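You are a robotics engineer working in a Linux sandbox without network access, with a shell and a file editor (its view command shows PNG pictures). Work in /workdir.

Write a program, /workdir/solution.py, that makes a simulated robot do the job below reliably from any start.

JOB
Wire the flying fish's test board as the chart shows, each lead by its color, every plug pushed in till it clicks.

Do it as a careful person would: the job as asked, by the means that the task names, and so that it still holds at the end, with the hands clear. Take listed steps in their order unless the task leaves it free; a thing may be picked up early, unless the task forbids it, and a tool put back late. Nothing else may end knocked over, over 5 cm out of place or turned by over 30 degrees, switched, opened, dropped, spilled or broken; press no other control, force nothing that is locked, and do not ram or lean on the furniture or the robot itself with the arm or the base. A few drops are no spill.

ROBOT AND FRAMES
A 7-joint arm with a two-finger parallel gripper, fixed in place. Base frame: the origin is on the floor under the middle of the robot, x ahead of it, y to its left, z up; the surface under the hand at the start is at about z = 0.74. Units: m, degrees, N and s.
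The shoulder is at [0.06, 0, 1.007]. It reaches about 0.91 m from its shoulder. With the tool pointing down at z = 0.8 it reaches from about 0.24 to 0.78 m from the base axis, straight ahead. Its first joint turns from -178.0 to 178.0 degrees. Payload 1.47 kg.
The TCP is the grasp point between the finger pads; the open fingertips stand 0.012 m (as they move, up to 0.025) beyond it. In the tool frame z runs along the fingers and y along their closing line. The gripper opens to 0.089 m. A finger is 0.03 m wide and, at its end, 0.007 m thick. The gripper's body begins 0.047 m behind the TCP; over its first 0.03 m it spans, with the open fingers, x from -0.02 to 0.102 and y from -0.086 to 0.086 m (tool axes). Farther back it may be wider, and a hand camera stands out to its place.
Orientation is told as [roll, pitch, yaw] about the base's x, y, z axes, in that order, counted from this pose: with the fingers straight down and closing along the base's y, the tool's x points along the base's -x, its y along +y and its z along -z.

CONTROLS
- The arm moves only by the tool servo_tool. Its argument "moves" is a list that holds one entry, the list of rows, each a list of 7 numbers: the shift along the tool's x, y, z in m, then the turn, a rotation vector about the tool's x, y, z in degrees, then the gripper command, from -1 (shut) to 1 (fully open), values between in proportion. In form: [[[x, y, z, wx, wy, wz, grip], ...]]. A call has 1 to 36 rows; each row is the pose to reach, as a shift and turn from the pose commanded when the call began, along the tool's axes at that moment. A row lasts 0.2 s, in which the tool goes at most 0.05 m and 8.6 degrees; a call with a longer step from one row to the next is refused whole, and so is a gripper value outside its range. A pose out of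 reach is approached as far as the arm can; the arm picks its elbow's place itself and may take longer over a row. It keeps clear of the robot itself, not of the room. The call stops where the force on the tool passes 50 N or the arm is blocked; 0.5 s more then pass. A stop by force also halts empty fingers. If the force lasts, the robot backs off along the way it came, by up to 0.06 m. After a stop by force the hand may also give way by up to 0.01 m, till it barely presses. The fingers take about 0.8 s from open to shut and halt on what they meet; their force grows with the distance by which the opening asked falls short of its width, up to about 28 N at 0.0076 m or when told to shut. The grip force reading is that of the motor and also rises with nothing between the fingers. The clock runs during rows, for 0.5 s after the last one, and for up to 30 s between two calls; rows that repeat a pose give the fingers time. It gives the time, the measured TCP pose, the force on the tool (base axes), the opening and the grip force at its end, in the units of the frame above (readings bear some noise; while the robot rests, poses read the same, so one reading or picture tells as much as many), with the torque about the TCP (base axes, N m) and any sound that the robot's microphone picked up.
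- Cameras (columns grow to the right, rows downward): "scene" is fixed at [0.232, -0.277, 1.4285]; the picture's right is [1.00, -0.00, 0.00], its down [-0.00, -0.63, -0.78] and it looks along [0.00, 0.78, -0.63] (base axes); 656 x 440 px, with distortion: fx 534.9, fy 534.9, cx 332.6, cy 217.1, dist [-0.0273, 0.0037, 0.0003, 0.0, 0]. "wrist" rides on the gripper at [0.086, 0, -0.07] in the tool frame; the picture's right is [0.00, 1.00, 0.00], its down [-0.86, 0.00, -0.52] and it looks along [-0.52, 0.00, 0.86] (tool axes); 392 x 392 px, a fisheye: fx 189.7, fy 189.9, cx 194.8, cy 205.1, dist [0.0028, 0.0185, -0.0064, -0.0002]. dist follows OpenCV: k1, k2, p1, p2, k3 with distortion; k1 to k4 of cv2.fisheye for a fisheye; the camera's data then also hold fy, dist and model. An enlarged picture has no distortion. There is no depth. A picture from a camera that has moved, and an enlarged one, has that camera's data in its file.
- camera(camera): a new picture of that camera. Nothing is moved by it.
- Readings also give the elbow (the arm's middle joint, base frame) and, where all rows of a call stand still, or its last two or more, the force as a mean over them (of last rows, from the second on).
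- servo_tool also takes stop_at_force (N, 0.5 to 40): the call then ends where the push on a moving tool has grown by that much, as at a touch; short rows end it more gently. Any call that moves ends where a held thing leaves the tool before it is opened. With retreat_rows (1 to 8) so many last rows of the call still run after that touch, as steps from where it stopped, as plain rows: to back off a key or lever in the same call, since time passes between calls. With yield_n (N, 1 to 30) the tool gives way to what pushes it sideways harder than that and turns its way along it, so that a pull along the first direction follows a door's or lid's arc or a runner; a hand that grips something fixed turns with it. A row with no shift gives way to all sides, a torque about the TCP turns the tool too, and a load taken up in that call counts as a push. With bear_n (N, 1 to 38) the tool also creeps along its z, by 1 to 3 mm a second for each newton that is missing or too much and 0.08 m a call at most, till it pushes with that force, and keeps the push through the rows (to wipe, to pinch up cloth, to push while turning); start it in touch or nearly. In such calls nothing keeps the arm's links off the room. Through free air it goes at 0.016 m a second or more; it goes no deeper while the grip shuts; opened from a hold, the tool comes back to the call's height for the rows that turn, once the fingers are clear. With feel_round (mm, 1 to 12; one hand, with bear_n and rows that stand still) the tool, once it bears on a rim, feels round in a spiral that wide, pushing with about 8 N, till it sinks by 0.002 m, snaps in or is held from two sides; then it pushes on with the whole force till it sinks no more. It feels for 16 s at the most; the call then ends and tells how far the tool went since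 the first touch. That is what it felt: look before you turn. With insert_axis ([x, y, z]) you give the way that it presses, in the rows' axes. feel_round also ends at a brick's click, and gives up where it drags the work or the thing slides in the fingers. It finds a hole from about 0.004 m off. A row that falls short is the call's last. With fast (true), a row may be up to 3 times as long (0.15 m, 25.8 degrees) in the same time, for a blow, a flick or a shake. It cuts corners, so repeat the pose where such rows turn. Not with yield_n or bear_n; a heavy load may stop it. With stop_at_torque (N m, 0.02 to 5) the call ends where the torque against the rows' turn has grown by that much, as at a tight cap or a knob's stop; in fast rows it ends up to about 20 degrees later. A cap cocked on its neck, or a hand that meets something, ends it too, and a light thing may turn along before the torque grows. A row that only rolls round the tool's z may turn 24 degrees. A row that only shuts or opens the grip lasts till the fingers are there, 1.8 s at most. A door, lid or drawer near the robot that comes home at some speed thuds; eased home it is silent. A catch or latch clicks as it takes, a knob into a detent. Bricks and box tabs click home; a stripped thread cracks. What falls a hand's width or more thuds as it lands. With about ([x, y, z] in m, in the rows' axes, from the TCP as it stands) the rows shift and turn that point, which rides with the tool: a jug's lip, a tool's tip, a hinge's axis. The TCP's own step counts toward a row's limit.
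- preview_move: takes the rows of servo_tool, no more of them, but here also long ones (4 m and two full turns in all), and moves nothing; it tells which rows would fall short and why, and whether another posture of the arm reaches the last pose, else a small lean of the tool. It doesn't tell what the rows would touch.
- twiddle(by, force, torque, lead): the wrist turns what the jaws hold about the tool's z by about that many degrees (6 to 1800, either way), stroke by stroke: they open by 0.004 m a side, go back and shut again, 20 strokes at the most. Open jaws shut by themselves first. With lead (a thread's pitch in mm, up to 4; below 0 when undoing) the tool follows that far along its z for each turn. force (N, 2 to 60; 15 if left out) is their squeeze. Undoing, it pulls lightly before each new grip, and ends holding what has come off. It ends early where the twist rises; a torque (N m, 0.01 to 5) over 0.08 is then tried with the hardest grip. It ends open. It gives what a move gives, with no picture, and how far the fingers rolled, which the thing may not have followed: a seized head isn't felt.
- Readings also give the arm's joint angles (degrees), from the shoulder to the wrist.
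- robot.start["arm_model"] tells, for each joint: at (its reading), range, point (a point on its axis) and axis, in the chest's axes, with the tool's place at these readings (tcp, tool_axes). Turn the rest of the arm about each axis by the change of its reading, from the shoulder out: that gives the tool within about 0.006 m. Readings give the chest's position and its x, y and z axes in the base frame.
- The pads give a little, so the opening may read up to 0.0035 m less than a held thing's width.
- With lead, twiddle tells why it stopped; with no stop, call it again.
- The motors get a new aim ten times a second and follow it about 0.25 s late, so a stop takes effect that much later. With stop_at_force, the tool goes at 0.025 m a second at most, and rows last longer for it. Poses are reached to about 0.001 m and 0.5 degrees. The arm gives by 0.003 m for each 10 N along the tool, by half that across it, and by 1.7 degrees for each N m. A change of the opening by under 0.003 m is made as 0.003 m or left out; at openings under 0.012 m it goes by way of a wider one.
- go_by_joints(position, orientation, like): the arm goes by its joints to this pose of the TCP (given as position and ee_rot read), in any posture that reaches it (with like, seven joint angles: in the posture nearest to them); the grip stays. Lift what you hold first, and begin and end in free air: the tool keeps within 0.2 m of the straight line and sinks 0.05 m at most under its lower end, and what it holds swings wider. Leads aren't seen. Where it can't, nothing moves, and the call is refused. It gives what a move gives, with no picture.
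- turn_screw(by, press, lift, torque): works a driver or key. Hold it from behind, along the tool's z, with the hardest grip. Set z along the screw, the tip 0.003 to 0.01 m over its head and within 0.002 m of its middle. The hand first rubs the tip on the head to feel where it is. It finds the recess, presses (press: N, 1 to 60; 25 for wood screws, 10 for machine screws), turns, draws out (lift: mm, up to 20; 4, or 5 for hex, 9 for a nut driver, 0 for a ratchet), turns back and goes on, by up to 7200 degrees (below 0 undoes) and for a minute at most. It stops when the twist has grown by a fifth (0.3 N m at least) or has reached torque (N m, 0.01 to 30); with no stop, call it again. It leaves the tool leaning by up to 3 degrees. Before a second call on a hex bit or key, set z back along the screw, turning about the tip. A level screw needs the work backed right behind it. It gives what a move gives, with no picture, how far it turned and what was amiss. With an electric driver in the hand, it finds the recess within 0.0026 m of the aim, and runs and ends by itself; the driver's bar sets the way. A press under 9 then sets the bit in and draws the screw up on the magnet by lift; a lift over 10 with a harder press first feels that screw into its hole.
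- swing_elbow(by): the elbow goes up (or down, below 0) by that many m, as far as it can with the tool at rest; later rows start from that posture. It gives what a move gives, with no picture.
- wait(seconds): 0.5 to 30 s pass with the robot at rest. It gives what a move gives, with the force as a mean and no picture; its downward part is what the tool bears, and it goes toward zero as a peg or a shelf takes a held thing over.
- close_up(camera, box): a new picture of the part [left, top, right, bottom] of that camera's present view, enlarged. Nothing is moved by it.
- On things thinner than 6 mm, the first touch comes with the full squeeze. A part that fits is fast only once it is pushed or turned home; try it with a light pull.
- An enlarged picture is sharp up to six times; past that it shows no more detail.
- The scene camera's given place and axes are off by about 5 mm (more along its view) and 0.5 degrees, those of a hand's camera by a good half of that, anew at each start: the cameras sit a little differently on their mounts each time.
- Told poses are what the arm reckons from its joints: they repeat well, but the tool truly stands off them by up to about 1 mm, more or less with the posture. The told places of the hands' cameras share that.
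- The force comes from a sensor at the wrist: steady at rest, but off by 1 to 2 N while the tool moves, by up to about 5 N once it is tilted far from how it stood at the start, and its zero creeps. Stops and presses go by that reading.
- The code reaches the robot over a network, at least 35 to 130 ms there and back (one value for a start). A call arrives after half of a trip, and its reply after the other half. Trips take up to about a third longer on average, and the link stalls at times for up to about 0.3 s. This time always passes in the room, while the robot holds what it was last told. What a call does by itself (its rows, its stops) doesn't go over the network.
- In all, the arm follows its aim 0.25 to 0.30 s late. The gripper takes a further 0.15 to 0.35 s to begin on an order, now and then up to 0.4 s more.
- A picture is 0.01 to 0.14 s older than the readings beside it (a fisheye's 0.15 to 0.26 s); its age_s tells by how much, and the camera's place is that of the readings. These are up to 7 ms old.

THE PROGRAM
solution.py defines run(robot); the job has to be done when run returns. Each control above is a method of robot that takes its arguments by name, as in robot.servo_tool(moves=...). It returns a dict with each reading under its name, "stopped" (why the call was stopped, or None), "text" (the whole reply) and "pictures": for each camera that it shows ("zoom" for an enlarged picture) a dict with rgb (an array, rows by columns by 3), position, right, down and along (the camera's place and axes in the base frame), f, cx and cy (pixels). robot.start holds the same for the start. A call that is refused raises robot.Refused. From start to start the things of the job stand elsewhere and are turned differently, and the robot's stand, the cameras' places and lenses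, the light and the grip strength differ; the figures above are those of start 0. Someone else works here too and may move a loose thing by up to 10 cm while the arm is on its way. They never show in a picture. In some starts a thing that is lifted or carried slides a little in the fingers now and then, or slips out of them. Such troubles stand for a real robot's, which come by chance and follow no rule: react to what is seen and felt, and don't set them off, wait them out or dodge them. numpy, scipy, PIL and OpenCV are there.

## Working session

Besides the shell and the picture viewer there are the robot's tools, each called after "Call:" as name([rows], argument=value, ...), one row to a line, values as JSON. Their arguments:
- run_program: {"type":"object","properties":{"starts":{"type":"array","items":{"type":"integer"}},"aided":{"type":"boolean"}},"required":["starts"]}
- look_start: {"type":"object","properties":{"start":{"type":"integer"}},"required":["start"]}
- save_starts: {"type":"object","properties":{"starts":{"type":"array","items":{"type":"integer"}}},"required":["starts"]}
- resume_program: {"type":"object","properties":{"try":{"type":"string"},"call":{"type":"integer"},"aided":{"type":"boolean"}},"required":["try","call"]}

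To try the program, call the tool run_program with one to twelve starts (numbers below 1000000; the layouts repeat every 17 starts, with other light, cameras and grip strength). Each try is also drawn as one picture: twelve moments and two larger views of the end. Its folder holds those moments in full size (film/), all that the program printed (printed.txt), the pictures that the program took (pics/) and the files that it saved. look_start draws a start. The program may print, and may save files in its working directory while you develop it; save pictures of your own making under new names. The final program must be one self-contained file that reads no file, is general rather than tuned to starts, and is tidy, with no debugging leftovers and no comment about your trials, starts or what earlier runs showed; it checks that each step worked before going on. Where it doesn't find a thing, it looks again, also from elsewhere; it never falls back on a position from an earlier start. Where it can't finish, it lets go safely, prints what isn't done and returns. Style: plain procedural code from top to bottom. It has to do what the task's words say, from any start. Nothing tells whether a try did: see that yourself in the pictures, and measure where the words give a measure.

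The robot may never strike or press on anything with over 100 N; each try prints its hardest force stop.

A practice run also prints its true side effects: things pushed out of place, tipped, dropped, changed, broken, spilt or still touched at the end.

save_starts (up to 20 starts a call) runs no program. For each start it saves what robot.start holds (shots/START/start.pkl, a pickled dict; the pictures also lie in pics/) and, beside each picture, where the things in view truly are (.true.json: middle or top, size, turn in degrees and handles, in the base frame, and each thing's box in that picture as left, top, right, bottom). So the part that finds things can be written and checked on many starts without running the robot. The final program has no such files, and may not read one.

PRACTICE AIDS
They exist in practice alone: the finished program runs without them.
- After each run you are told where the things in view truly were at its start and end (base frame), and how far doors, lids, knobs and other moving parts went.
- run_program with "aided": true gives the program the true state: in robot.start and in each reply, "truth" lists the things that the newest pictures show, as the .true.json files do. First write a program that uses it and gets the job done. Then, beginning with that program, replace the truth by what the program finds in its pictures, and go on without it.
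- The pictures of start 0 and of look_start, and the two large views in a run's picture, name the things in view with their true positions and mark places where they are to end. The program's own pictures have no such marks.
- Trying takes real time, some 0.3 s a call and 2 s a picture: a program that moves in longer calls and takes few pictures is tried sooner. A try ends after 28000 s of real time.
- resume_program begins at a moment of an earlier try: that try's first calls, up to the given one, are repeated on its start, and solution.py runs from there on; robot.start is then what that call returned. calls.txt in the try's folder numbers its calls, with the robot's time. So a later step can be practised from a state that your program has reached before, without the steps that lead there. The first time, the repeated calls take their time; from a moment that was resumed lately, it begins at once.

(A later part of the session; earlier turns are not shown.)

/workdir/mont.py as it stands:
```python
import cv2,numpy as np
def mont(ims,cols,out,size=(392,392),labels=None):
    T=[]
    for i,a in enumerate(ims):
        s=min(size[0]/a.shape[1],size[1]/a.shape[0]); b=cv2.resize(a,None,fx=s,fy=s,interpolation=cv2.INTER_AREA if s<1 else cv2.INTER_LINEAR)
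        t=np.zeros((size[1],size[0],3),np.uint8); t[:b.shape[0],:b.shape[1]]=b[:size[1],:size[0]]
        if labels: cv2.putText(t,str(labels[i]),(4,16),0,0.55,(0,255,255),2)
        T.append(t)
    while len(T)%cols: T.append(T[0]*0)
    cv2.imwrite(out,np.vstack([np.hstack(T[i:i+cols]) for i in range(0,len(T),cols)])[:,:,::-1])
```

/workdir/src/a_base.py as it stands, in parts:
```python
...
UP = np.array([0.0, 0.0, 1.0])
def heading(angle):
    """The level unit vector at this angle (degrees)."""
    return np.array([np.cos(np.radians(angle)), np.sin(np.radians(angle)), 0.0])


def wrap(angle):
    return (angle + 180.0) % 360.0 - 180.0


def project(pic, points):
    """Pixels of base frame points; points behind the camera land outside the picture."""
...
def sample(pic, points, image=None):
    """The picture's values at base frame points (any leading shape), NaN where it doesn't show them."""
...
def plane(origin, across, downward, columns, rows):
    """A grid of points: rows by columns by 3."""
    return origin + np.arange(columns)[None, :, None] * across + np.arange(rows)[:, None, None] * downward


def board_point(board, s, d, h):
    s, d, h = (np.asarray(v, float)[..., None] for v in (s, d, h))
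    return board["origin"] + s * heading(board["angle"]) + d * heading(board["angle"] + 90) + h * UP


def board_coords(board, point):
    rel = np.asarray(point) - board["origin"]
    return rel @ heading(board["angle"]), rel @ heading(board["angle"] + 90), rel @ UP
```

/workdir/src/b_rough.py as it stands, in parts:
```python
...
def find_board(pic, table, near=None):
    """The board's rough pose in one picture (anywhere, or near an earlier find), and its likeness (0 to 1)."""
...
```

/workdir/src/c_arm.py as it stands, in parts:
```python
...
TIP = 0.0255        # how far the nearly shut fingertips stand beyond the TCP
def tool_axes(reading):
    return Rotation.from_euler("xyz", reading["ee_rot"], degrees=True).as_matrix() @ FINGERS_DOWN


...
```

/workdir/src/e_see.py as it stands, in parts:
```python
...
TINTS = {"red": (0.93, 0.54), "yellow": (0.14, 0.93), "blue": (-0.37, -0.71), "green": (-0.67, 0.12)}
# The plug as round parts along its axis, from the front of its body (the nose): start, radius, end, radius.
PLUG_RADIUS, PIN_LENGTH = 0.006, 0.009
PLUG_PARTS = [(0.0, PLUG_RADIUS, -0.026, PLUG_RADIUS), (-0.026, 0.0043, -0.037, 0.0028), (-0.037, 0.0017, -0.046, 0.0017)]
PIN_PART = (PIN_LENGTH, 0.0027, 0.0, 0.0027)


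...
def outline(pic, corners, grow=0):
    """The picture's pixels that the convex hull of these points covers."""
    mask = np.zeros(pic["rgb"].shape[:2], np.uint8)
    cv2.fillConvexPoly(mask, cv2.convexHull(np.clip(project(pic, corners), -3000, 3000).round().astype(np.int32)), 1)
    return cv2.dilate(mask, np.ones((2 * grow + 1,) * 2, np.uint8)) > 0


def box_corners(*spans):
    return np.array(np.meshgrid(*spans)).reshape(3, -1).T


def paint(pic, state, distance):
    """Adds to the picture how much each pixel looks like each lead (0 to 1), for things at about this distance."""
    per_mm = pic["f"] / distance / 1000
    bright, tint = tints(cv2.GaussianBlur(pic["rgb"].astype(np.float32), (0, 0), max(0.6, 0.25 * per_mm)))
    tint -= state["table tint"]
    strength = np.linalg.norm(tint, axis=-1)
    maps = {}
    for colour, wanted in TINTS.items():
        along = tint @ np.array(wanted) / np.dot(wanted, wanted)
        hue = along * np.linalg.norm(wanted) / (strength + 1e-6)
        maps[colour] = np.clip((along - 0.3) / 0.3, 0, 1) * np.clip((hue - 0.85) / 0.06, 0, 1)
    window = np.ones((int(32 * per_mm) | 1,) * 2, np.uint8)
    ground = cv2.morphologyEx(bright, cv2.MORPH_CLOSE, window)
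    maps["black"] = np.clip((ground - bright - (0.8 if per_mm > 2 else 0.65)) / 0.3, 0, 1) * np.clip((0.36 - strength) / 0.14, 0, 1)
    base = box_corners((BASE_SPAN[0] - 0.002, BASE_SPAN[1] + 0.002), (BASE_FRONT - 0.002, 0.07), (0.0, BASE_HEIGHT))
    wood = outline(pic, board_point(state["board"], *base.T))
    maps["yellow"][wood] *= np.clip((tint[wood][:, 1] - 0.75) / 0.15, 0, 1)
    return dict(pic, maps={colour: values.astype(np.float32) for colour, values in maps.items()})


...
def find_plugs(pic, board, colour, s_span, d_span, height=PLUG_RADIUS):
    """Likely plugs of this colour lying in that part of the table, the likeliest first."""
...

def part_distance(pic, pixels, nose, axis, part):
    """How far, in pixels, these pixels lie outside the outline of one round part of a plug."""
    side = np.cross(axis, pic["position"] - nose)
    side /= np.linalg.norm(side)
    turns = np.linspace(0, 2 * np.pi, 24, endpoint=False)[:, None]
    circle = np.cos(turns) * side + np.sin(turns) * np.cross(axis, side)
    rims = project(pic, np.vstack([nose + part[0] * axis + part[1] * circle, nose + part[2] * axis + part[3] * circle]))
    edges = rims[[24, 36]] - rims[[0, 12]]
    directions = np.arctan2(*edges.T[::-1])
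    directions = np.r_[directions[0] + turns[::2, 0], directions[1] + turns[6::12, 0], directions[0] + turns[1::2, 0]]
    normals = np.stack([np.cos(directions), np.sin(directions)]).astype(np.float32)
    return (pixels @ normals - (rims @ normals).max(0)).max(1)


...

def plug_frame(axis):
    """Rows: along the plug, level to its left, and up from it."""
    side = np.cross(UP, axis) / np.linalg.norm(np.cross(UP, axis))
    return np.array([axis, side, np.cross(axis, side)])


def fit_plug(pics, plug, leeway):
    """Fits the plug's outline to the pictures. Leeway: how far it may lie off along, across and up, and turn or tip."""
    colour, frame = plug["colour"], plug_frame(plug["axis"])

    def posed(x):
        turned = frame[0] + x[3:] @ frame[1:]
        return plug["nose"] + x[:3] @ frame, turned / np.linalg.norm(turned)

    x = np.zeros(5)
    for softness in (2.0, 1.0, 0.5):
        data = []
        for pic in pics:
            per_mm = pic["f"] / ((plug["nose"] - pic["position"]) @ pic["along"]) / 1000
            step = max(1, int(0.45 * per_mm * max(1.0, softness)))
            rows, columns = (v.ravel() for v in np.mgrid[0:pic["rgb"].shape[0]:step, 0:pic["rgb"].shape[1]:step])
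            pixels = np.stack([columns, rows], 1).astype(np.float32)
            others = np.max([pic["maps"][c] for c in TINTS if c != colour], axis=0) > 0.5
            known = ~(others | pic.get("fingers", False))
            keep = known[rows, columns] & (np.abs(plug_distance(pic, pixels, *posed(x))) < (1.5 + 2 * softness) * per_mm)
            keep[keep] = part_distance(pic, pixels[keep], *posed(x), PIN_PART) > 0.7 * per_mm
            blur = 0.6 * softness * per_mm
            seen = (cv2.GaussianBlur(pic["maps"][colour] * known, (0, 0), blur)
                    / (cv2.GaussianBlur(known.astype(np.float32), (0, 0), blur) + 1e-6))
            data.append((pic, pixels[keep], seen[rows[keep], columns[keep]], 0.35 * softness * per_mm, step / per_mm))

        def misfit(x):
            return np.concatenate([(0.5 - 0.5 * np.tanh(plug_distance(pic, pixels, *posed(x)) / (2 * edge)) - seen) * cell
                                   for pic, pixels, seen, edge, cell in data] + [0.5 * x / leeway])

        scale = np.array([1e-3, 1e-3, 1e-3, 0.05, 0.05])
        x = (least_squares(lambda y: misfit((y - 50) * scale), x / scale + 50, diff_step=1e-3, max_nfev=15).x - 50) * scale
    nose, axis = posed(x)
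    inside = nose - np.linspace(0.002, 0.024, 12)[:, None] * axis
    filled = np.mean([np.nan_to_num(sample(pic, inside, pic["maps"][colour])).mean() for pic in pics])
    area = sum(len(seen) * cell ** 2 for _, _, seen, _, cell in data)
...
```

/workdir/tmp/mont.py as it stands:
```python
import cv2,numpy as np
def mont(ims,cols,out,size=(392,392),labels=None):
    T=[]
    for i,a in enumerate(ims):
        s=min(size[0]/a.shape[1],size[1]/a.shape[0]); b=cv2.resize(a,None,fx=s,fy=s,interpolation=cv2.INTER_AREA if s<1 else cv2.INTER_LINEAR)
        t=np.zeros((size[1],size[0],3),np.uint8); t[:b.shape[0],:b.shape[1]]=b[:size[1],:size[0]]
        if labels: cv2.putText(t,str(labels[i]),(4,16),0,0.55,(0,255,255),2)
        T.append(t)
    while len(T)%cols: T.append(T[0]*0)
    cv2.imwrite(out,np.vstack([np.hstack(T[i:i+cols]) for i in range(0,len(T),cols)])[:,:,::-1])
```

View /workdir/tmp/a.png

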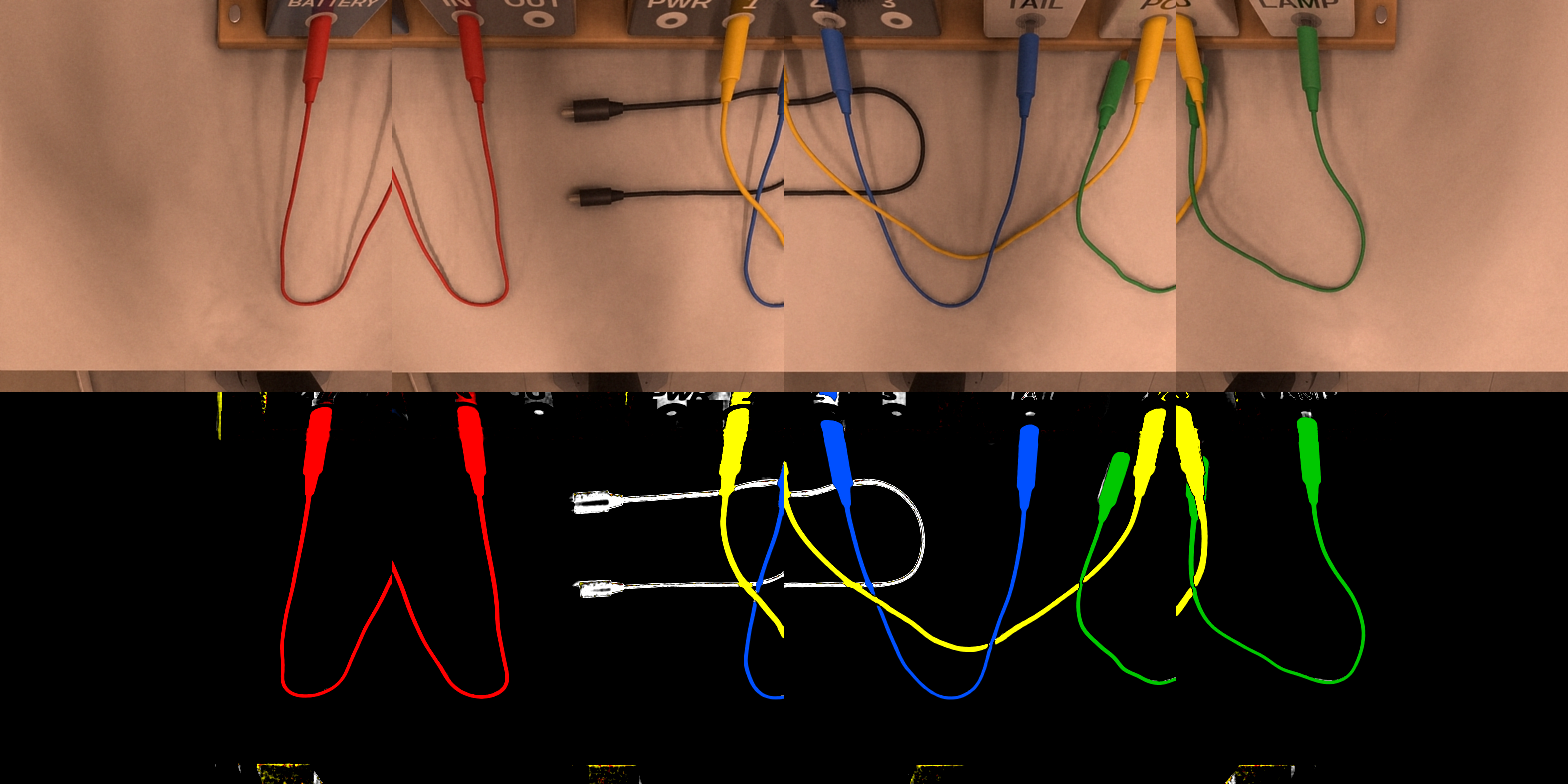

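View /workdir/runs/011_start1/film/11_664s.png

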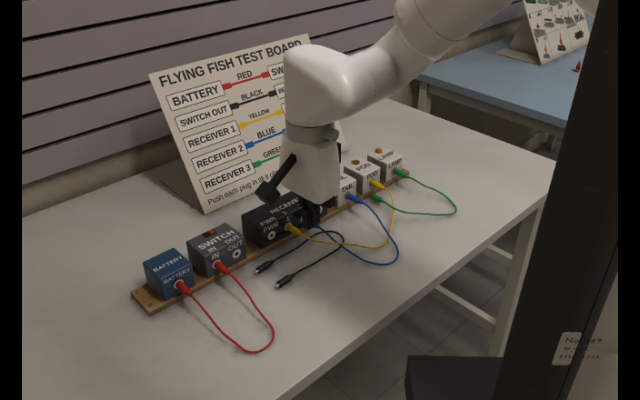

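```bash
cd /workdir && cp -r src src_v1 && python3 - <<'E'
s=open('src/e_see.py').read()
head=s[:s.index('def part_distance')]
head=head.replace('''# The plug as round parts along its axis, from the front of its body (the nose): start, radius, end, radius.
PLUG_RADIUS, PIN_LENGTH = 0.006, 0.009
PLUG_PARTS = [(0.0, PLUG_RADIUS, -0.026, PLUG_RADIUS), (-0.026, 0.0043, -0.037, 0.0028), (-0.037, 0.0017, -0.046, 0.0017)]
PIN_PART = (PIN_LENGTH, 0.0027, 0.0, 0.0027)
''','''# The plug from the pin's tip to the cable: places along its axis, from the front of its body (the nose), and radii.
PLUG_RADIUS, PIN_LENGTH = 0.006, 0.009
PLUG_PROFILE = np.array([(PIN_LENGTH, 0.0), (PIN_LENGTH, 0.0017), (0.0072, 0.0027), (0.0, 0.0027), (0.0, PLUG_RADIUS),
                         (-0.026, PLUG_RADIUS), (-0.026, 0.0043), (-0.037, 0.0028), (-0.037, 0.0017), (-0.042, 0.0017)])
''')
head=head.replace('''    maps["black"] = np.clip((ground - bright - (0.8 if per_mm > 2 else 0.65)) / 0.3, 0, 1) * np.clip((0.36 - strength) / 0.14, 0, 1)
''','''    dark = np.clip((ground - bright - 0.65) / 0.3, 0, 1) * np.clip((0.4 - strength) / 0.14, 0, 1)
    shine = cv2.getStructuringElement(cv2.MORPH_ELLIPSE, (int(5.5 * per_mm) | 1,) * 2)
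    maps["black"] = cv2.morphologyEx(dark, cv2.MORPH_CLOSE, shine) * np.clip((ground - bright - 0.15) / 0.15, 0, 1)
''')
tail='''def plug_frame(axis):
    """Rows: along the plug, level to its left, and up from it."""
    side = np.cross(UP, axis) / np.linalg.norm(np.cross(UP, axis))
    return np.array([axis, side, np.cross(axis, side)])


def plug_outline(plug, eye):
    """Points on the plug's outline as seen from the eye, counted from its nose, and their outward directions."""
    axis, view = plug["axis"], eye - plug["nose"]
    side = np.cross(axis, view) / np.linalg.norm(np.cross(axis, view))
    toward, points, normals = np.cross(side, axis), [], []
    for front, back in zip(PLUG_PROFILE, PLUG_PROFILE[1:]):
        run, rim = back - front, max(front[1], back[1])
        outward = np.array([run[1], -run[0]]) / np.linalg.norm(run)
        count = int(np.ceil(np.linalg.norm(run) / (0.002 if run[0] else 0.0005)))
        for place, radius in front + run * (np.arange(count)[:, None] + 0.5) / count:
            bulge = 0.0 if run[0] else -np.sign((view @ axis - place) * outward[0]) * np.sqrt(rim ** 2 - radius ** 2)
            for hand in (side, -side):
                points.append(place * axis + radius * hand + bulge * toward)
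                normals.append(outward[0] * axis + outward[1] * hand)
    return np.array(points), np.array(normals)


def fit_plug(pics, plug, leeway):
    """Fits the plug's outline to the edges and its colour in the pictures, by drawing poses ever nearer the best ones.

    Leeway: how far it may lie off along, across and up (m), and how far it may be turned and tipped (degrees)."""
    images = [np.dstack([pic["rgb"] / np.percentile(pic["rgb"], 80), pic["maps"][plug["colour"]]]) for pic in pics]
    for pic, image in zip(pics, images):
        image[pic.get("fingers", False)] = np.nan
    draws, frame = np.random.default_rng(0), plug_frame(plug["axis"])
    middle = plug["nose"] - 0.013 * plug["axis"]
    poses, best = draws.uniform(-1, 1, (1500, 5)) * leeway, plug
    for gap in np.geomspace(0.002, 0.0002, 12):
        turns = Rotation.from_rotvec(poses[:, 3:] @ [frame[2], -frame[1]], degrees=True).as_matrix()
        axes = turns @ plug["axis"]
        noses = middle + poses[:, :3] @ frame + 0.013 * axes
        scores = np.zeros(len(poses))
        for pic, image in zip(pics, images):
            points, normals = plug_outline(plug, pic["position"] + plug["nose"] - best["nose"])
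            smooth = cv2.GaussianBlur(image.astype(np.float32), (0, 0), 0.5 * gap * pic["per metre"])
            inner, outer = (sample(pic, noses[:, None] + (points + way * gap * normals) @ turns.transpose(0, 2, 1), smooth)
                            for way in (-1, 1))
            edges = np.tanh(np.linalg.norm((inner - outer)[..., :3], axis=-1) / 0.4)
            colours = np.where(points @ plug["axis"] > 1e-4, -inner[..., 3], inner[..., 3] - outer[..., 3])
            scores += np.nan_to_num(edges + colours * gap / 0.002).mean(1) / len(pics)
        order = np.argsort(-scores)[:30]
        best = dict(plug, nose=noses[order[0]], axis=axes[order[0]], edges=scores[order[0]])
        kept = poses[order]
        spread = draws.normal(size=(300, 30)) @ (kept - kept.mean(0)) / 8 + draws.normal(size=(300, 5)) * gap * [0.1, 0.1, 0.1, 400, 400]
        poses = np.clip(np.vstack([kept, np.tile(kept[:10], (30, 1)) + spread]), -leeway, leeway)
    inside = best["nose"] - np.linspace(0.002, 0.024, 12)[:, None] * best["axis"]
    best["filled"] = np.mean([np.nan_to_num(sample(pic, inside, pic["maps"][plug["colour"]])).mean() for pic in pics])
    return best
'''
head=head.replace('''return dict(pic, maps={colour: values.astype(np.float32) for colour, values in maps.items()})''','''return {**pic, "per metre": 1000 * per_mm, "maps": {colour: seen.astype(np.float32) for colour, seen in maps.items()}}''')
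open('src/e_see.py','w').write(head+tail)
E
cat > tmp/load.py <<'E'
import pickle,sys,glob,json,time
sys.path.append('tmp')
from mont import mont
exec(''.join(open(f).read() for f in sorted(glob.glob('src/[a-y]_*.py'))))
np.set_printoptions(suppress=True,linewidth=200)
def log(*a): pass
def dump(*a): pass
COL={'red':(255,0,0),'yellow':(255,255,0),'blue':(0,80,255),'green':(0,200,0),'black':(255,255,255)}
def painted(p): return np.clip(sum(p['maps'][c][...,None]*np.array(v) for c,v in COL.items()),0,255).astype(np.uint8)
def bright(a): return np.clip(a*(190/np.percentile(a,90)),0,255).astype(np.uint8)
def overlay(q,f,size=240,maps=False,half=0.035):
    c=project(q,f['nose']-0.014*f['axis'])[0]; k=size/(2*half*q['f']/((f['nose']-q['position'])@q['along']))
    M=np.array([[k,0,size/2-k*c[0]],[0,k,size/2-k*c[1]]])
    im=cv2.warpAffine(painted(q) if maps else bright(q['rgb']),M,(size,size))
    pts,_=plug_outline(f,q['position'])
    for u,v in ((project(q,f['nose']+pts)-c)*k+size/2).round().astype(int): cv2.circle(im,(int(u),int(v)),1,(0,255,255),-1)
    return im
def terr(d,f):
    T=[t for t in d['now'].get('truth',[]) if t['name']==f['colour']+' plug']
    if not T: return None
    m=f['nose']-0.014*f['axis']; t=min(T,key=lambda t:np.linalg.norm(t['centre']-m))
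    return (plug_frame(f['axis'])@(m-t['centre'])*1000).round(1), round(wrap(np.degrees(np.arctan2(f['axis'][1],f['axis'][0]))-t['yaw']-90),1), round(np.degrees(np.arcsin(f['axis'][2])),1), t['tilt']
E
cat > tmp/t9.py <<'E'
exec(open('tmp/load.py').read())
ims=[]
for fn in sorted(glob.glob('runs/011_start1/d*_inspect.pkl')):
    d=pickle.load(open(fn,'rb')); pl=d['plug']; b=d['state']['board']
    P=[paint(p,d['state'],(pl['nose']-p['position'])@p['along']) for p in d['pics']]
    s,dd,_=board_coords(b,pl['nose']-0.015*pl['axis'])
    seen=find_plugs(P[1],b,pl['colour'],(s-0.07,s+0.07),(dd-0.07,dd+0.07))
    seen=[o for o in seen if np.linalg.norm(o['nose']-pl['nose'])<0.03]
    t=time.time(); f=fit_plug(P,dict(seen[0],nose=seen[0]['nose']+0.004*UP),np.array([0.004,0.004,0.007,10,20]))
    print(fn[-16:-12],pl['colour'],round(seen[0]['score'],2),'old',terr(d,pl)[:3],'new',terr(d,f),round(f['edges'],2),round(f['filled'],2),round(time.time()-t,2))
    ims+=[overlay(p,f,196) for p in P]
mont(ims,8,'tmp/a.png',(196,196))
for fn in sorted(glob.glob('runs/011_start1/d*_hand.pkl')):
    d=pickle.load(open(fn,'rb')); pl=d['plug']; p=d['pics'][0]
    axes,tcp=tool_axes(d['now']),np.array(d['now']['position'])
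    p=paint(p,d['state'],0.11)
    t=time.time(); f=fit_plug([p],dict(pl,nose=tcp+axes@[0.021,0,0.018],axis=axes[:,0]),np.array([0.012,0.003,0.006,2,35]))
    print(fn[-13:-9],pl['colour'],(axes.T@(f['nose']-tcp)*1000).round(1),np.degrees(axes.T@f['axis'])[1:].round(1),terr(d,f),round(f['edges'],2),round(f['filled'],2),round(time.time()-t,2))
E
python3 tmp/t9.py
```

```text
d001 green 1.44 old (array([-0.3,  0.4, -0. ]), np.float64(0.3), np.float64(-0.6)) new (array([-0.2,  0.4,  0.1]), np.float64(-0.0), np.float64(-0.7), 90) 0.52 1.0 0.18
d004 blue 1.4 old (array([-0.2, -0.4, -0.1]), np.float64(0.2), np.float64(-0.5)) new (array([-0.1, -0.4,  0. ]), np.float64(0.1), np.float64(0.2), 90) 0.49 1.0 0.15
d007 blue 1.42 old (array([ 0.1, -0.5, -0.9]), np.float64(-0.3), np.float64(-1.3)) new (array([ 0.5, -0.5, -0.8]), np.float64(-0.3), np.float64(-1.1), 90) 0.42 1.0 0.15
d010 blue 1.37 old (array([-0.3, -1.4, -0.8]), np.float64(-0.4), np.float64(-0.7)) new (array([-0. , -1.3, -0.7]), np.float64(-0.5), np.float64(-0.8), 90) 0.5 1.0 0.16
d013 black 1.42 old (array([-2.1, -0.4, -1.1]), np.float64(0.1), np.float64(1.6)) new (array([-2.1, -0.4, -1.1]), np.float64(-0.6), np.float64(-1.7), 90) 0.6 1.0 0.14
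d015 red 1.45 old (array([-0. , -0.5,  1.5]), np.float64(-0.2), np.float64(-0.7)) new (array([ 0.1, -0.5,  1.5]), np.float64(-0.2), np.float64(-1.3), 90) 0.51 1.0 0.14
d018 red 1.41 old (array([-0.4,  0.2, -0.6]), np.float64(0.5), np.float64(-0.4)) new (array([-0.2,  0.2, -0.5]), np.float64(0.4), np.float64(0.0), 90) 0.49 1.0 0.13
d021 black 1.39 old (array([-1.9, -1.3, -4.3]), np.float64(-1.3), np.float64(-2.0)) new (array([-2.4, -0.6, -2.4]), np.float64(0.4), np.float64(2.1), 90) 0.56 1.0 0.14
d023 yellow 1.45 old (array([-2. , -1.2, -0.7]), np.float64(-0.3), np.float64(-0.5)) new (array([-1.7, -1.2, -1. ]), np.float64(-0.1), np.float64(0.6), 90) 0.42 1.0 0.14
d026 yellow 1.47 old (array([ 0.2, -0.4, -1. ]), np.float64(-0.3), np.float64(-1.8)) new (array([ 0.4, -0.3, -1.5]), np.float64(-0.6), np.float64(0.0), 90) 0.4 1.0 0.14
d029 black 1.4 old (array([-1.7, -0.8, -2.3]), np.float64(-1.2), np.float64(-1.9)) new (array([-1.6, -0.4, -0.8]), np.float64(-0.5), np.float64(-1.2), 90) 0.64 1.0 0.14
d031 blue 1.44 old (array([0.3, 0.1, 0.3]), np.float64(-0.1), np.float64(-0.6)) new (array([0.5, 0.2, 0.2]), np.float64(0.1), np.float64(-1.2), 90) 0.51 1.0 0.15
d034 black 1.39 old (array([-2.2, -0.7, -2.4]), np.float64(-1.1), np.float64(-1.1)) new (array([-2.1, -0.1, -0.9]), np.float64(-0.4), np.float64(-0.6), 90) 0.68 1.0 0.14
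d036 black 1.41 old (array([-2. , -1.1, -2.3]), np.float64(-1.4), np.float64(-2.1)) new (array([-2. , -0.6, -1. ]), np.float64(-0.5), np.float64(-0.6), 90) 0.63 1.0 0.15
d038 black 1.39 old (array([-2.1, -0.4, -2.3]), np.float64(-0.9), np.float64(-0.7)) new (array([-2.1,  0. , -1. ]), np.float64(-0.6), np.float64(-1.4), 90) 0.65 1.0 0.15
d040 black 1.41 old (array([-1.8, -0.9, -2. ]), np.float64(-1.0), np.float64(-1.2)) new (array([-1.8, -0.6, -1. ]), np.float64(-0.6), np.float64(-0.9), 90) 0.65 1.0 0.15
d002 green [18.4  1.4 23.5] [0.6 1.4] (array([-2.8, -1.6, -3.5]), np.float64(0.3), np.float64(-1.4), 90) 0.35 0.92 0.1
d005 blue [26.4  1.4 16.9] [  2.  -31.3] (array([ 3.9, -0.4, -9.2]), np.float64(-2.2), np.float64(33.3), 90) 0.15 0.51 0.09
d008 blue [24.5  0.5 29. ] [-1.  22.1] (array([ 5.5, -1.3, -2.4]), np.float64(1.9), np.float64(-22.5), 90) 0.27 0.67 0.09
d011 blue [24.7  0.5 28.5] [-1.  22.8] (array([ 5.4, -0.6, -1.8]), np.float64(1.2), np.float64(-23.6), 90) 0.28 0.66 0.1
d016 red [13.5  2.5 27. ] [-2. 24.] (array([-4.6, -3.2, -4.5]), np.float64(2.0), np.float64(-24.7), 90) 0.13 1.0 0.09
d019 red [19.3  1.3 22.5] [0.1 0.8] (array([-2.3, -1.5, -3.1]), np.float64(0.7), np.float64(-0.7), 90) 0.35 1.0 0.09
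d024 yellow [26.5  1.1 18.6] [  1.8 -23.6] (array([ 2.1, -0.9, -6.5]), np.float64(-1.9), np.float64(24.4), 90) 0.21 0.87 0.1
d027 yellow [27.   0.3 16.8] [-1.3  2.1] (array([ 5.3, -1.4,  3.2]), np.float64(1.5), np.float64(-1.9), 90) 0.25 0.87 0.1
d032 blue [10.5  2.5 29.8] [-1.9 27.8] (array([-4.9, -2.6, -7.7]), np.float64(2.4), np.float64(-29.2), 90) 0.13 1.0 0.09
```

View /workdir/tmp/a.png

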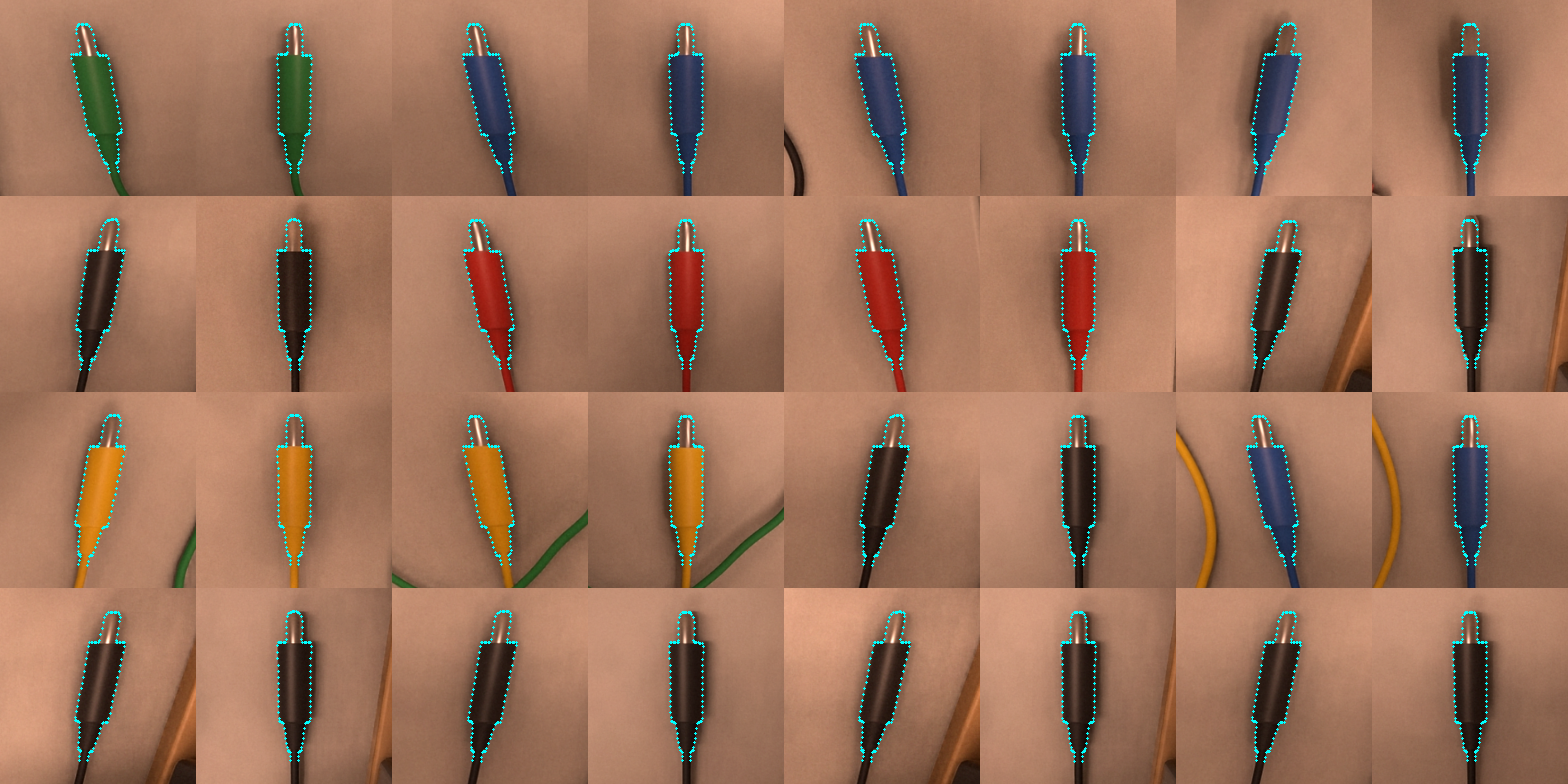

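```bash
cd /workdir && python3 - <<'E'
s=open('src/e_see.py').read()
i=s.index('def fit_plug')
s=s[:i]+'''def fit_plug(pics, plug, leeway):
    """Fits the plug's outline to the edges and its colour in the pictures, by drawing poses ever nearer the best ones.

    Leeway: how far its nose may lie off along, across and up (m), and how far it may be turned and tipped (degrees)."""
    images = [np.dstack([pic["rgb"] / np.percentile(pic["rgb"], 80), pic["maps"][plug["colour"]]]) for pic in pics]
    draws, frame = np.random.default_rng(0), plug_frame(plug["axis"])
    poses, best = draws.uniform(-1, 1, (4000, 5)) * leeway, plug
    for gap in np.geomspace(0.0015, 0.0002, 16):
        turns = Rotation.from_rotvec(poses[:, 3:] @ [frame[2], -frame[1]], degrees=True).as_matrix()
        noses, scores = plug["nose"] + poses[:, :3] @ frame, np.zeros(len(poses))
        for pic, image in zip(pics, images):
            points, normals = plug_outline(plug, pic["position"] + plug["nose"] - best["nose"])
            smooth = cv2.GaussianBlur(image.astype(np.float32), (0, 0), 0.5 * gap * pic["per metre"])
            smooth[pic.get("fingers", False)] = np.nan
            inner, outer = (sample(pic, noses[:, None] + (points + way * gap * normals) @ turns.transpose(0, 2, 1), smooth)
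                            for way in (-1, 1))
            edges = np.tanh(np.linalg.norm((inner - outer)[..., :3], axis=-1) / 0.4)
            colours = np.where(points @ plug["axis"] > 1e-4, -inner[..., 3], inner[..., 3] - outer[..., 3])
            scores += np.nan_to_num(edges + colours * gap / 0.002).mean(1) / len(pics)
        order = np.argsort(-scores)[:60]
        best = dict(plug, nose=noses[order[0]], axis=turns[order[0]] @ plug["axis"], edges=scores[order[0]])
        kept = poses[order]
        steps = 0.7 * (kept[draws.integers(60, size=600)] - kept[draws.integers(60, size=600)])
        steps += draws.normal(size=(600, 5)) * gap * [0.1, 0.1, 0.1, 300, 300]
        poses = np.clip(np.vstack([kept, np.tile(kept[:30], (20, 1)) + steps]), -leeway, leeway)
    inside = best["nose"] - np.linspace(0.002, 0.024, 12)[:, None] * best["axis"]
    best["filled"] = np.mean([np.nan_to_num(sample(pic, inside, pic["maps"][plug["colour"]])).mean() for pic in pics])
    return best
'''
open('src/e_see.py','w').write(s)
E
cat > tmp/t10.py <<'E'
exec(open('tmp/load.py').read())
ims=[]
for fn in sorted(glob.glob('runs/011_start1/d*_hand.pkl')):
    d=pickle.load(open(fn,'rb')); pl=d['plug']; p=d['pics'][0]
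    axes,tcp=tool_axes(d['now']),np.array(d['now']['position'])
    p=paint(p,d['state'],0.11)
    fingers = [box_corners((-0.016, 0.016), (side * 0.0075, side * 0.03), (-0.03, TIP + 0.002)) for side in (-1, 1)]
    p["fingers"] = outline(p, tcp + fingers[0] @ axes.T) | outline(p, tcp + fingers[1] @ axes.T)
    t=time.time(); f=fit_plug([p],dict(pl,nose=tcp+axes@[0.021,0,0.02],axis=axes[:,0]),np.array([0.012,0.003,0.012,2,35]))
    print(fn[-13:-9],pl['colour'],(axes.T@(f['nose']-tcp)*1000).round(1),np.degrees(axes.T@f['axis'])[1:].round(1),terr(d,f)[0],round(f['edges'],2),round(f['filled'],2),round(time.time()-t,2))
    p['rgb']=p['rgb'].copy(); p['rgb'][p['fingers'],2]=80
    ims+=[overlay(p,f,300,half=0.028)]
mont(ims,5,'tmp/a.png',(300,300))
E
python3 tmp/t10.py
```

```text
d002 green [20.5  1.5 20.1] [ 0.6 -0.8] [-0.8 -1.7 -0.6] 0.53 0.99 0.21
d005 blue [20.   1.5 20.2] [ 0.3 -1. ] [-0.4 -1.2 -1.4] 0.55 1.0 0.2
d008 blue [21.1  1.4 20.5] [ 0.3 -0.2] [-0.4 -1.7 -1.3] 0.58 1.0 0.19
d011 blue [20.5  1.2 20.8] [0.1 0.4] [-1.2 -0.9 -1.6] 0.55 1.0 0.2
d016 red [20.7  1.1 20. ] [ 0.5 -1. ] [-0.  -1.4 -1.2] 0.49 1.0 0.2
d019 red [21.   1.4 20. ] [ 0.4 -1. ] [-0.7 -1.6 -1. ] 0.52 1.0 0.19
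d024 yellow [22.3  1.2 20.8] [-0.3 -0.2] [-0.8 -1.7 -1.5] 0.57 1.0 0.2
d027 yellow [20.8  1.2 19.8] [ 0.1 -1. ] [-0.8 -1.9 -0.7] 0.5 1.0 0.2
d032 blue [19.2  1.1 20.5] [ 0.4 -0.4] [-0.9 -1.1 -1.9] 0.5 1.0 0.19
```

View /workdir/tmp/a.png

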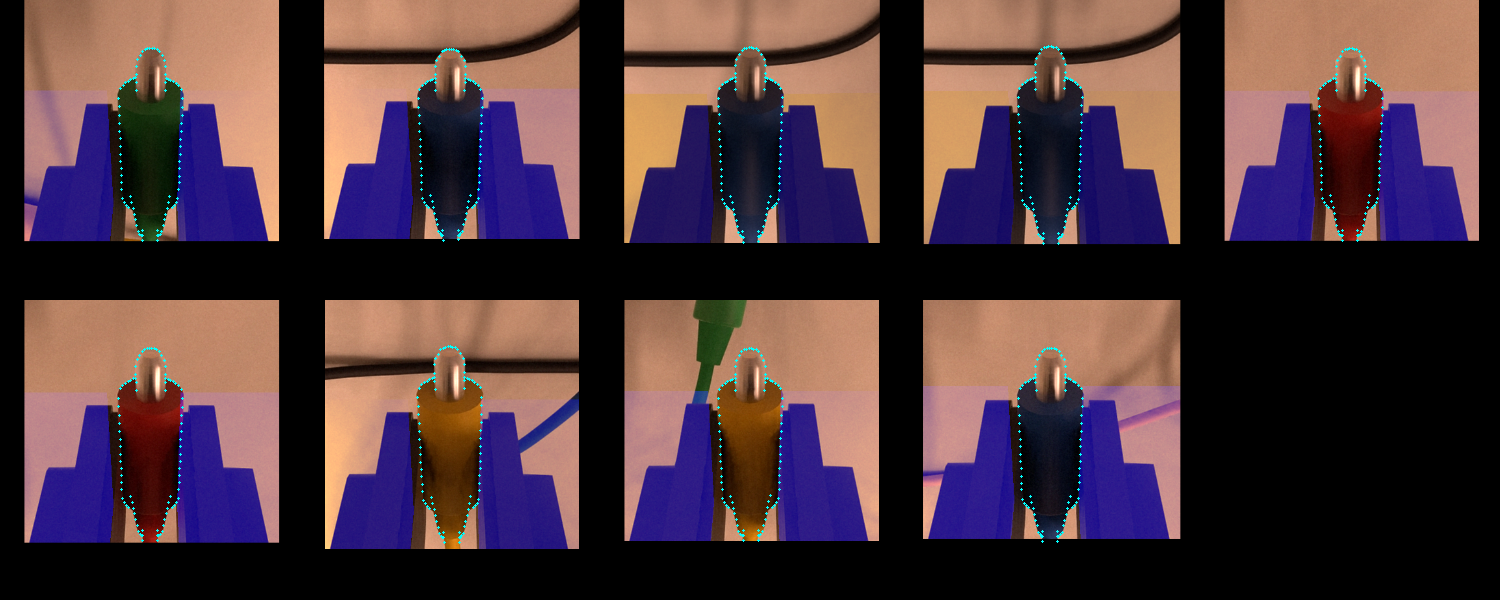

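```bash
cd /workdir && cat > tmp/t11.py <<'E'
exec(open('tmp/load.py').read())
s=pickle.load(open('shots/0/start.pkl','rb'))
print([j['range'] for j in s['arm_model']['joints']] if 'joints' in s['arm_model'] else s['arm_model'])
print(s["joints allow a turn about the tool's z of"], s['joint angles'])
ims=[]
for n in range(17):
    s=pickle.load(open('shots/%d/start.pkl'%n,'rb')); p=s['pictures']['scene']
    b,l=find_board(p,0.74)
    g=plane(board_point(b,-0.42,0.03,0.003),0.0017*heading(b['angle']),-0.0017*heading(b['angle']+90),530,200)
    ims.append(bright(np.nan_to_num(sample(p,g))))
mont(ims,3,'tmp/a.png',(530,200),list(range(17)))
E
python3 tmp/t11.py
```

```text
{'at': [63.48, -7.47, 0.92, 108.59, 0.2, 78.86, -115.67], 'range': [[-175.0, 175.0], [-116.0, 118.0], [-175.0, 175.0], [-3.0, 181.0], [-175.0, 175.0], [-95.0, 178.0], [-175.0, 175.0]], 'point': [[0.06, 0.0, 0.0], [0.06, 0.0, 0.0], [0.043, -0.0341, 0.2905], [0.0655, 0.0129, 0.2973], [0.2172, 0.3294, 0.3073], [0.2172, 0.3294, 0.3073], [0.2499, 0.398, 0.2103]], 'axis': [[0.0, 0.0, 1.0], [-0.8948, 0.4465, 0.0], [-0.058, -0.1163, 0.9915], [-0.9018, 0.4322, -0.0021], [0.4244, 0.8847, -0.1929], [-0.9015, 0.4328, 0.0014], [-0.0011, 0.0009, -1.0]], 'slides': [False, False, False, False, False, False, False], 'tcp': [0.2498, 0.3982, 0.0605], 'tool_axes': [[-1.0, -0.0004, 0.0011], [-0.0004, 1.0, 0.0009], [-0.0011, 0.0009, -1.0]]}Traceback (most recent call last):
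  File "/workdir/tmp/t11.py", line 4, in <module>
    print(s["joints allow a turn about the tool's z of"], s['joint angles'])
          ~^^^^^^^^^^^^^^^^^^^^^^^^^^^^^^^^^^^^^^^^^^^^^
KeyError: "joints allow a turn about the tool's z of"
```

View /workdir/tmp/a.png

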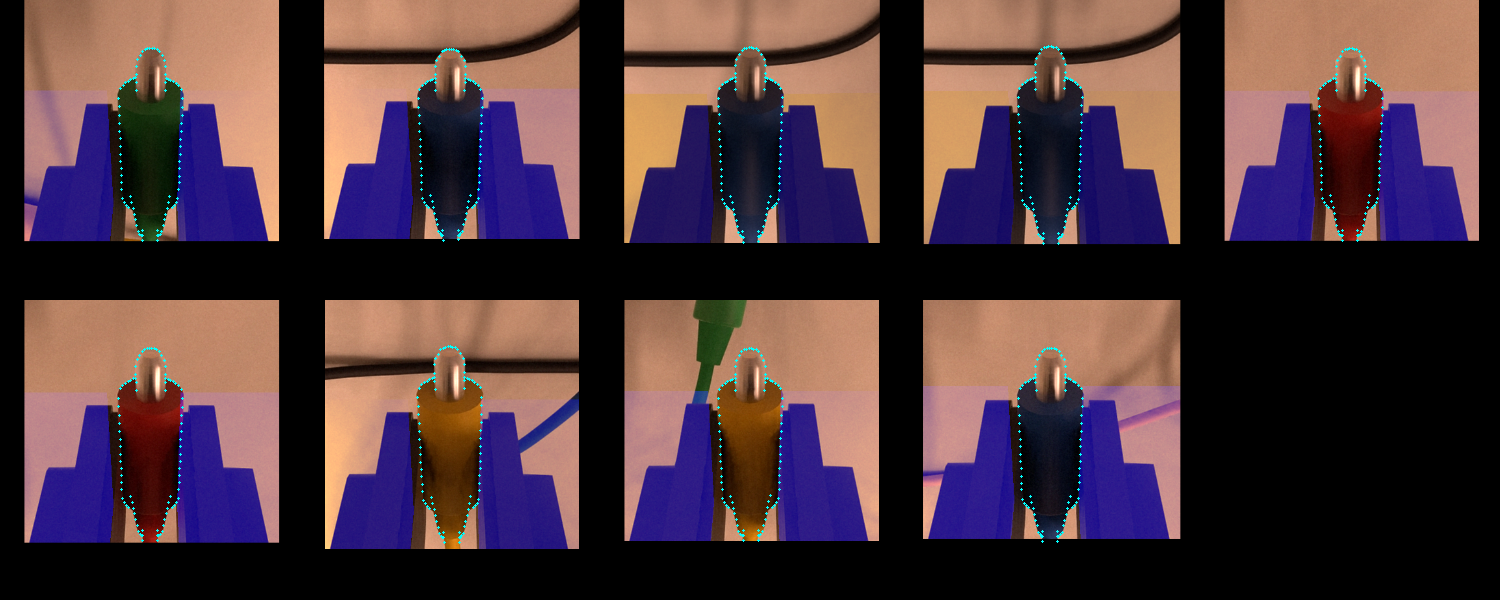

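```bash
cd /workdir && sed -i '3,4d' tmp/t11.py && python3 tmp/t11.py
```

```text
(no output)
```

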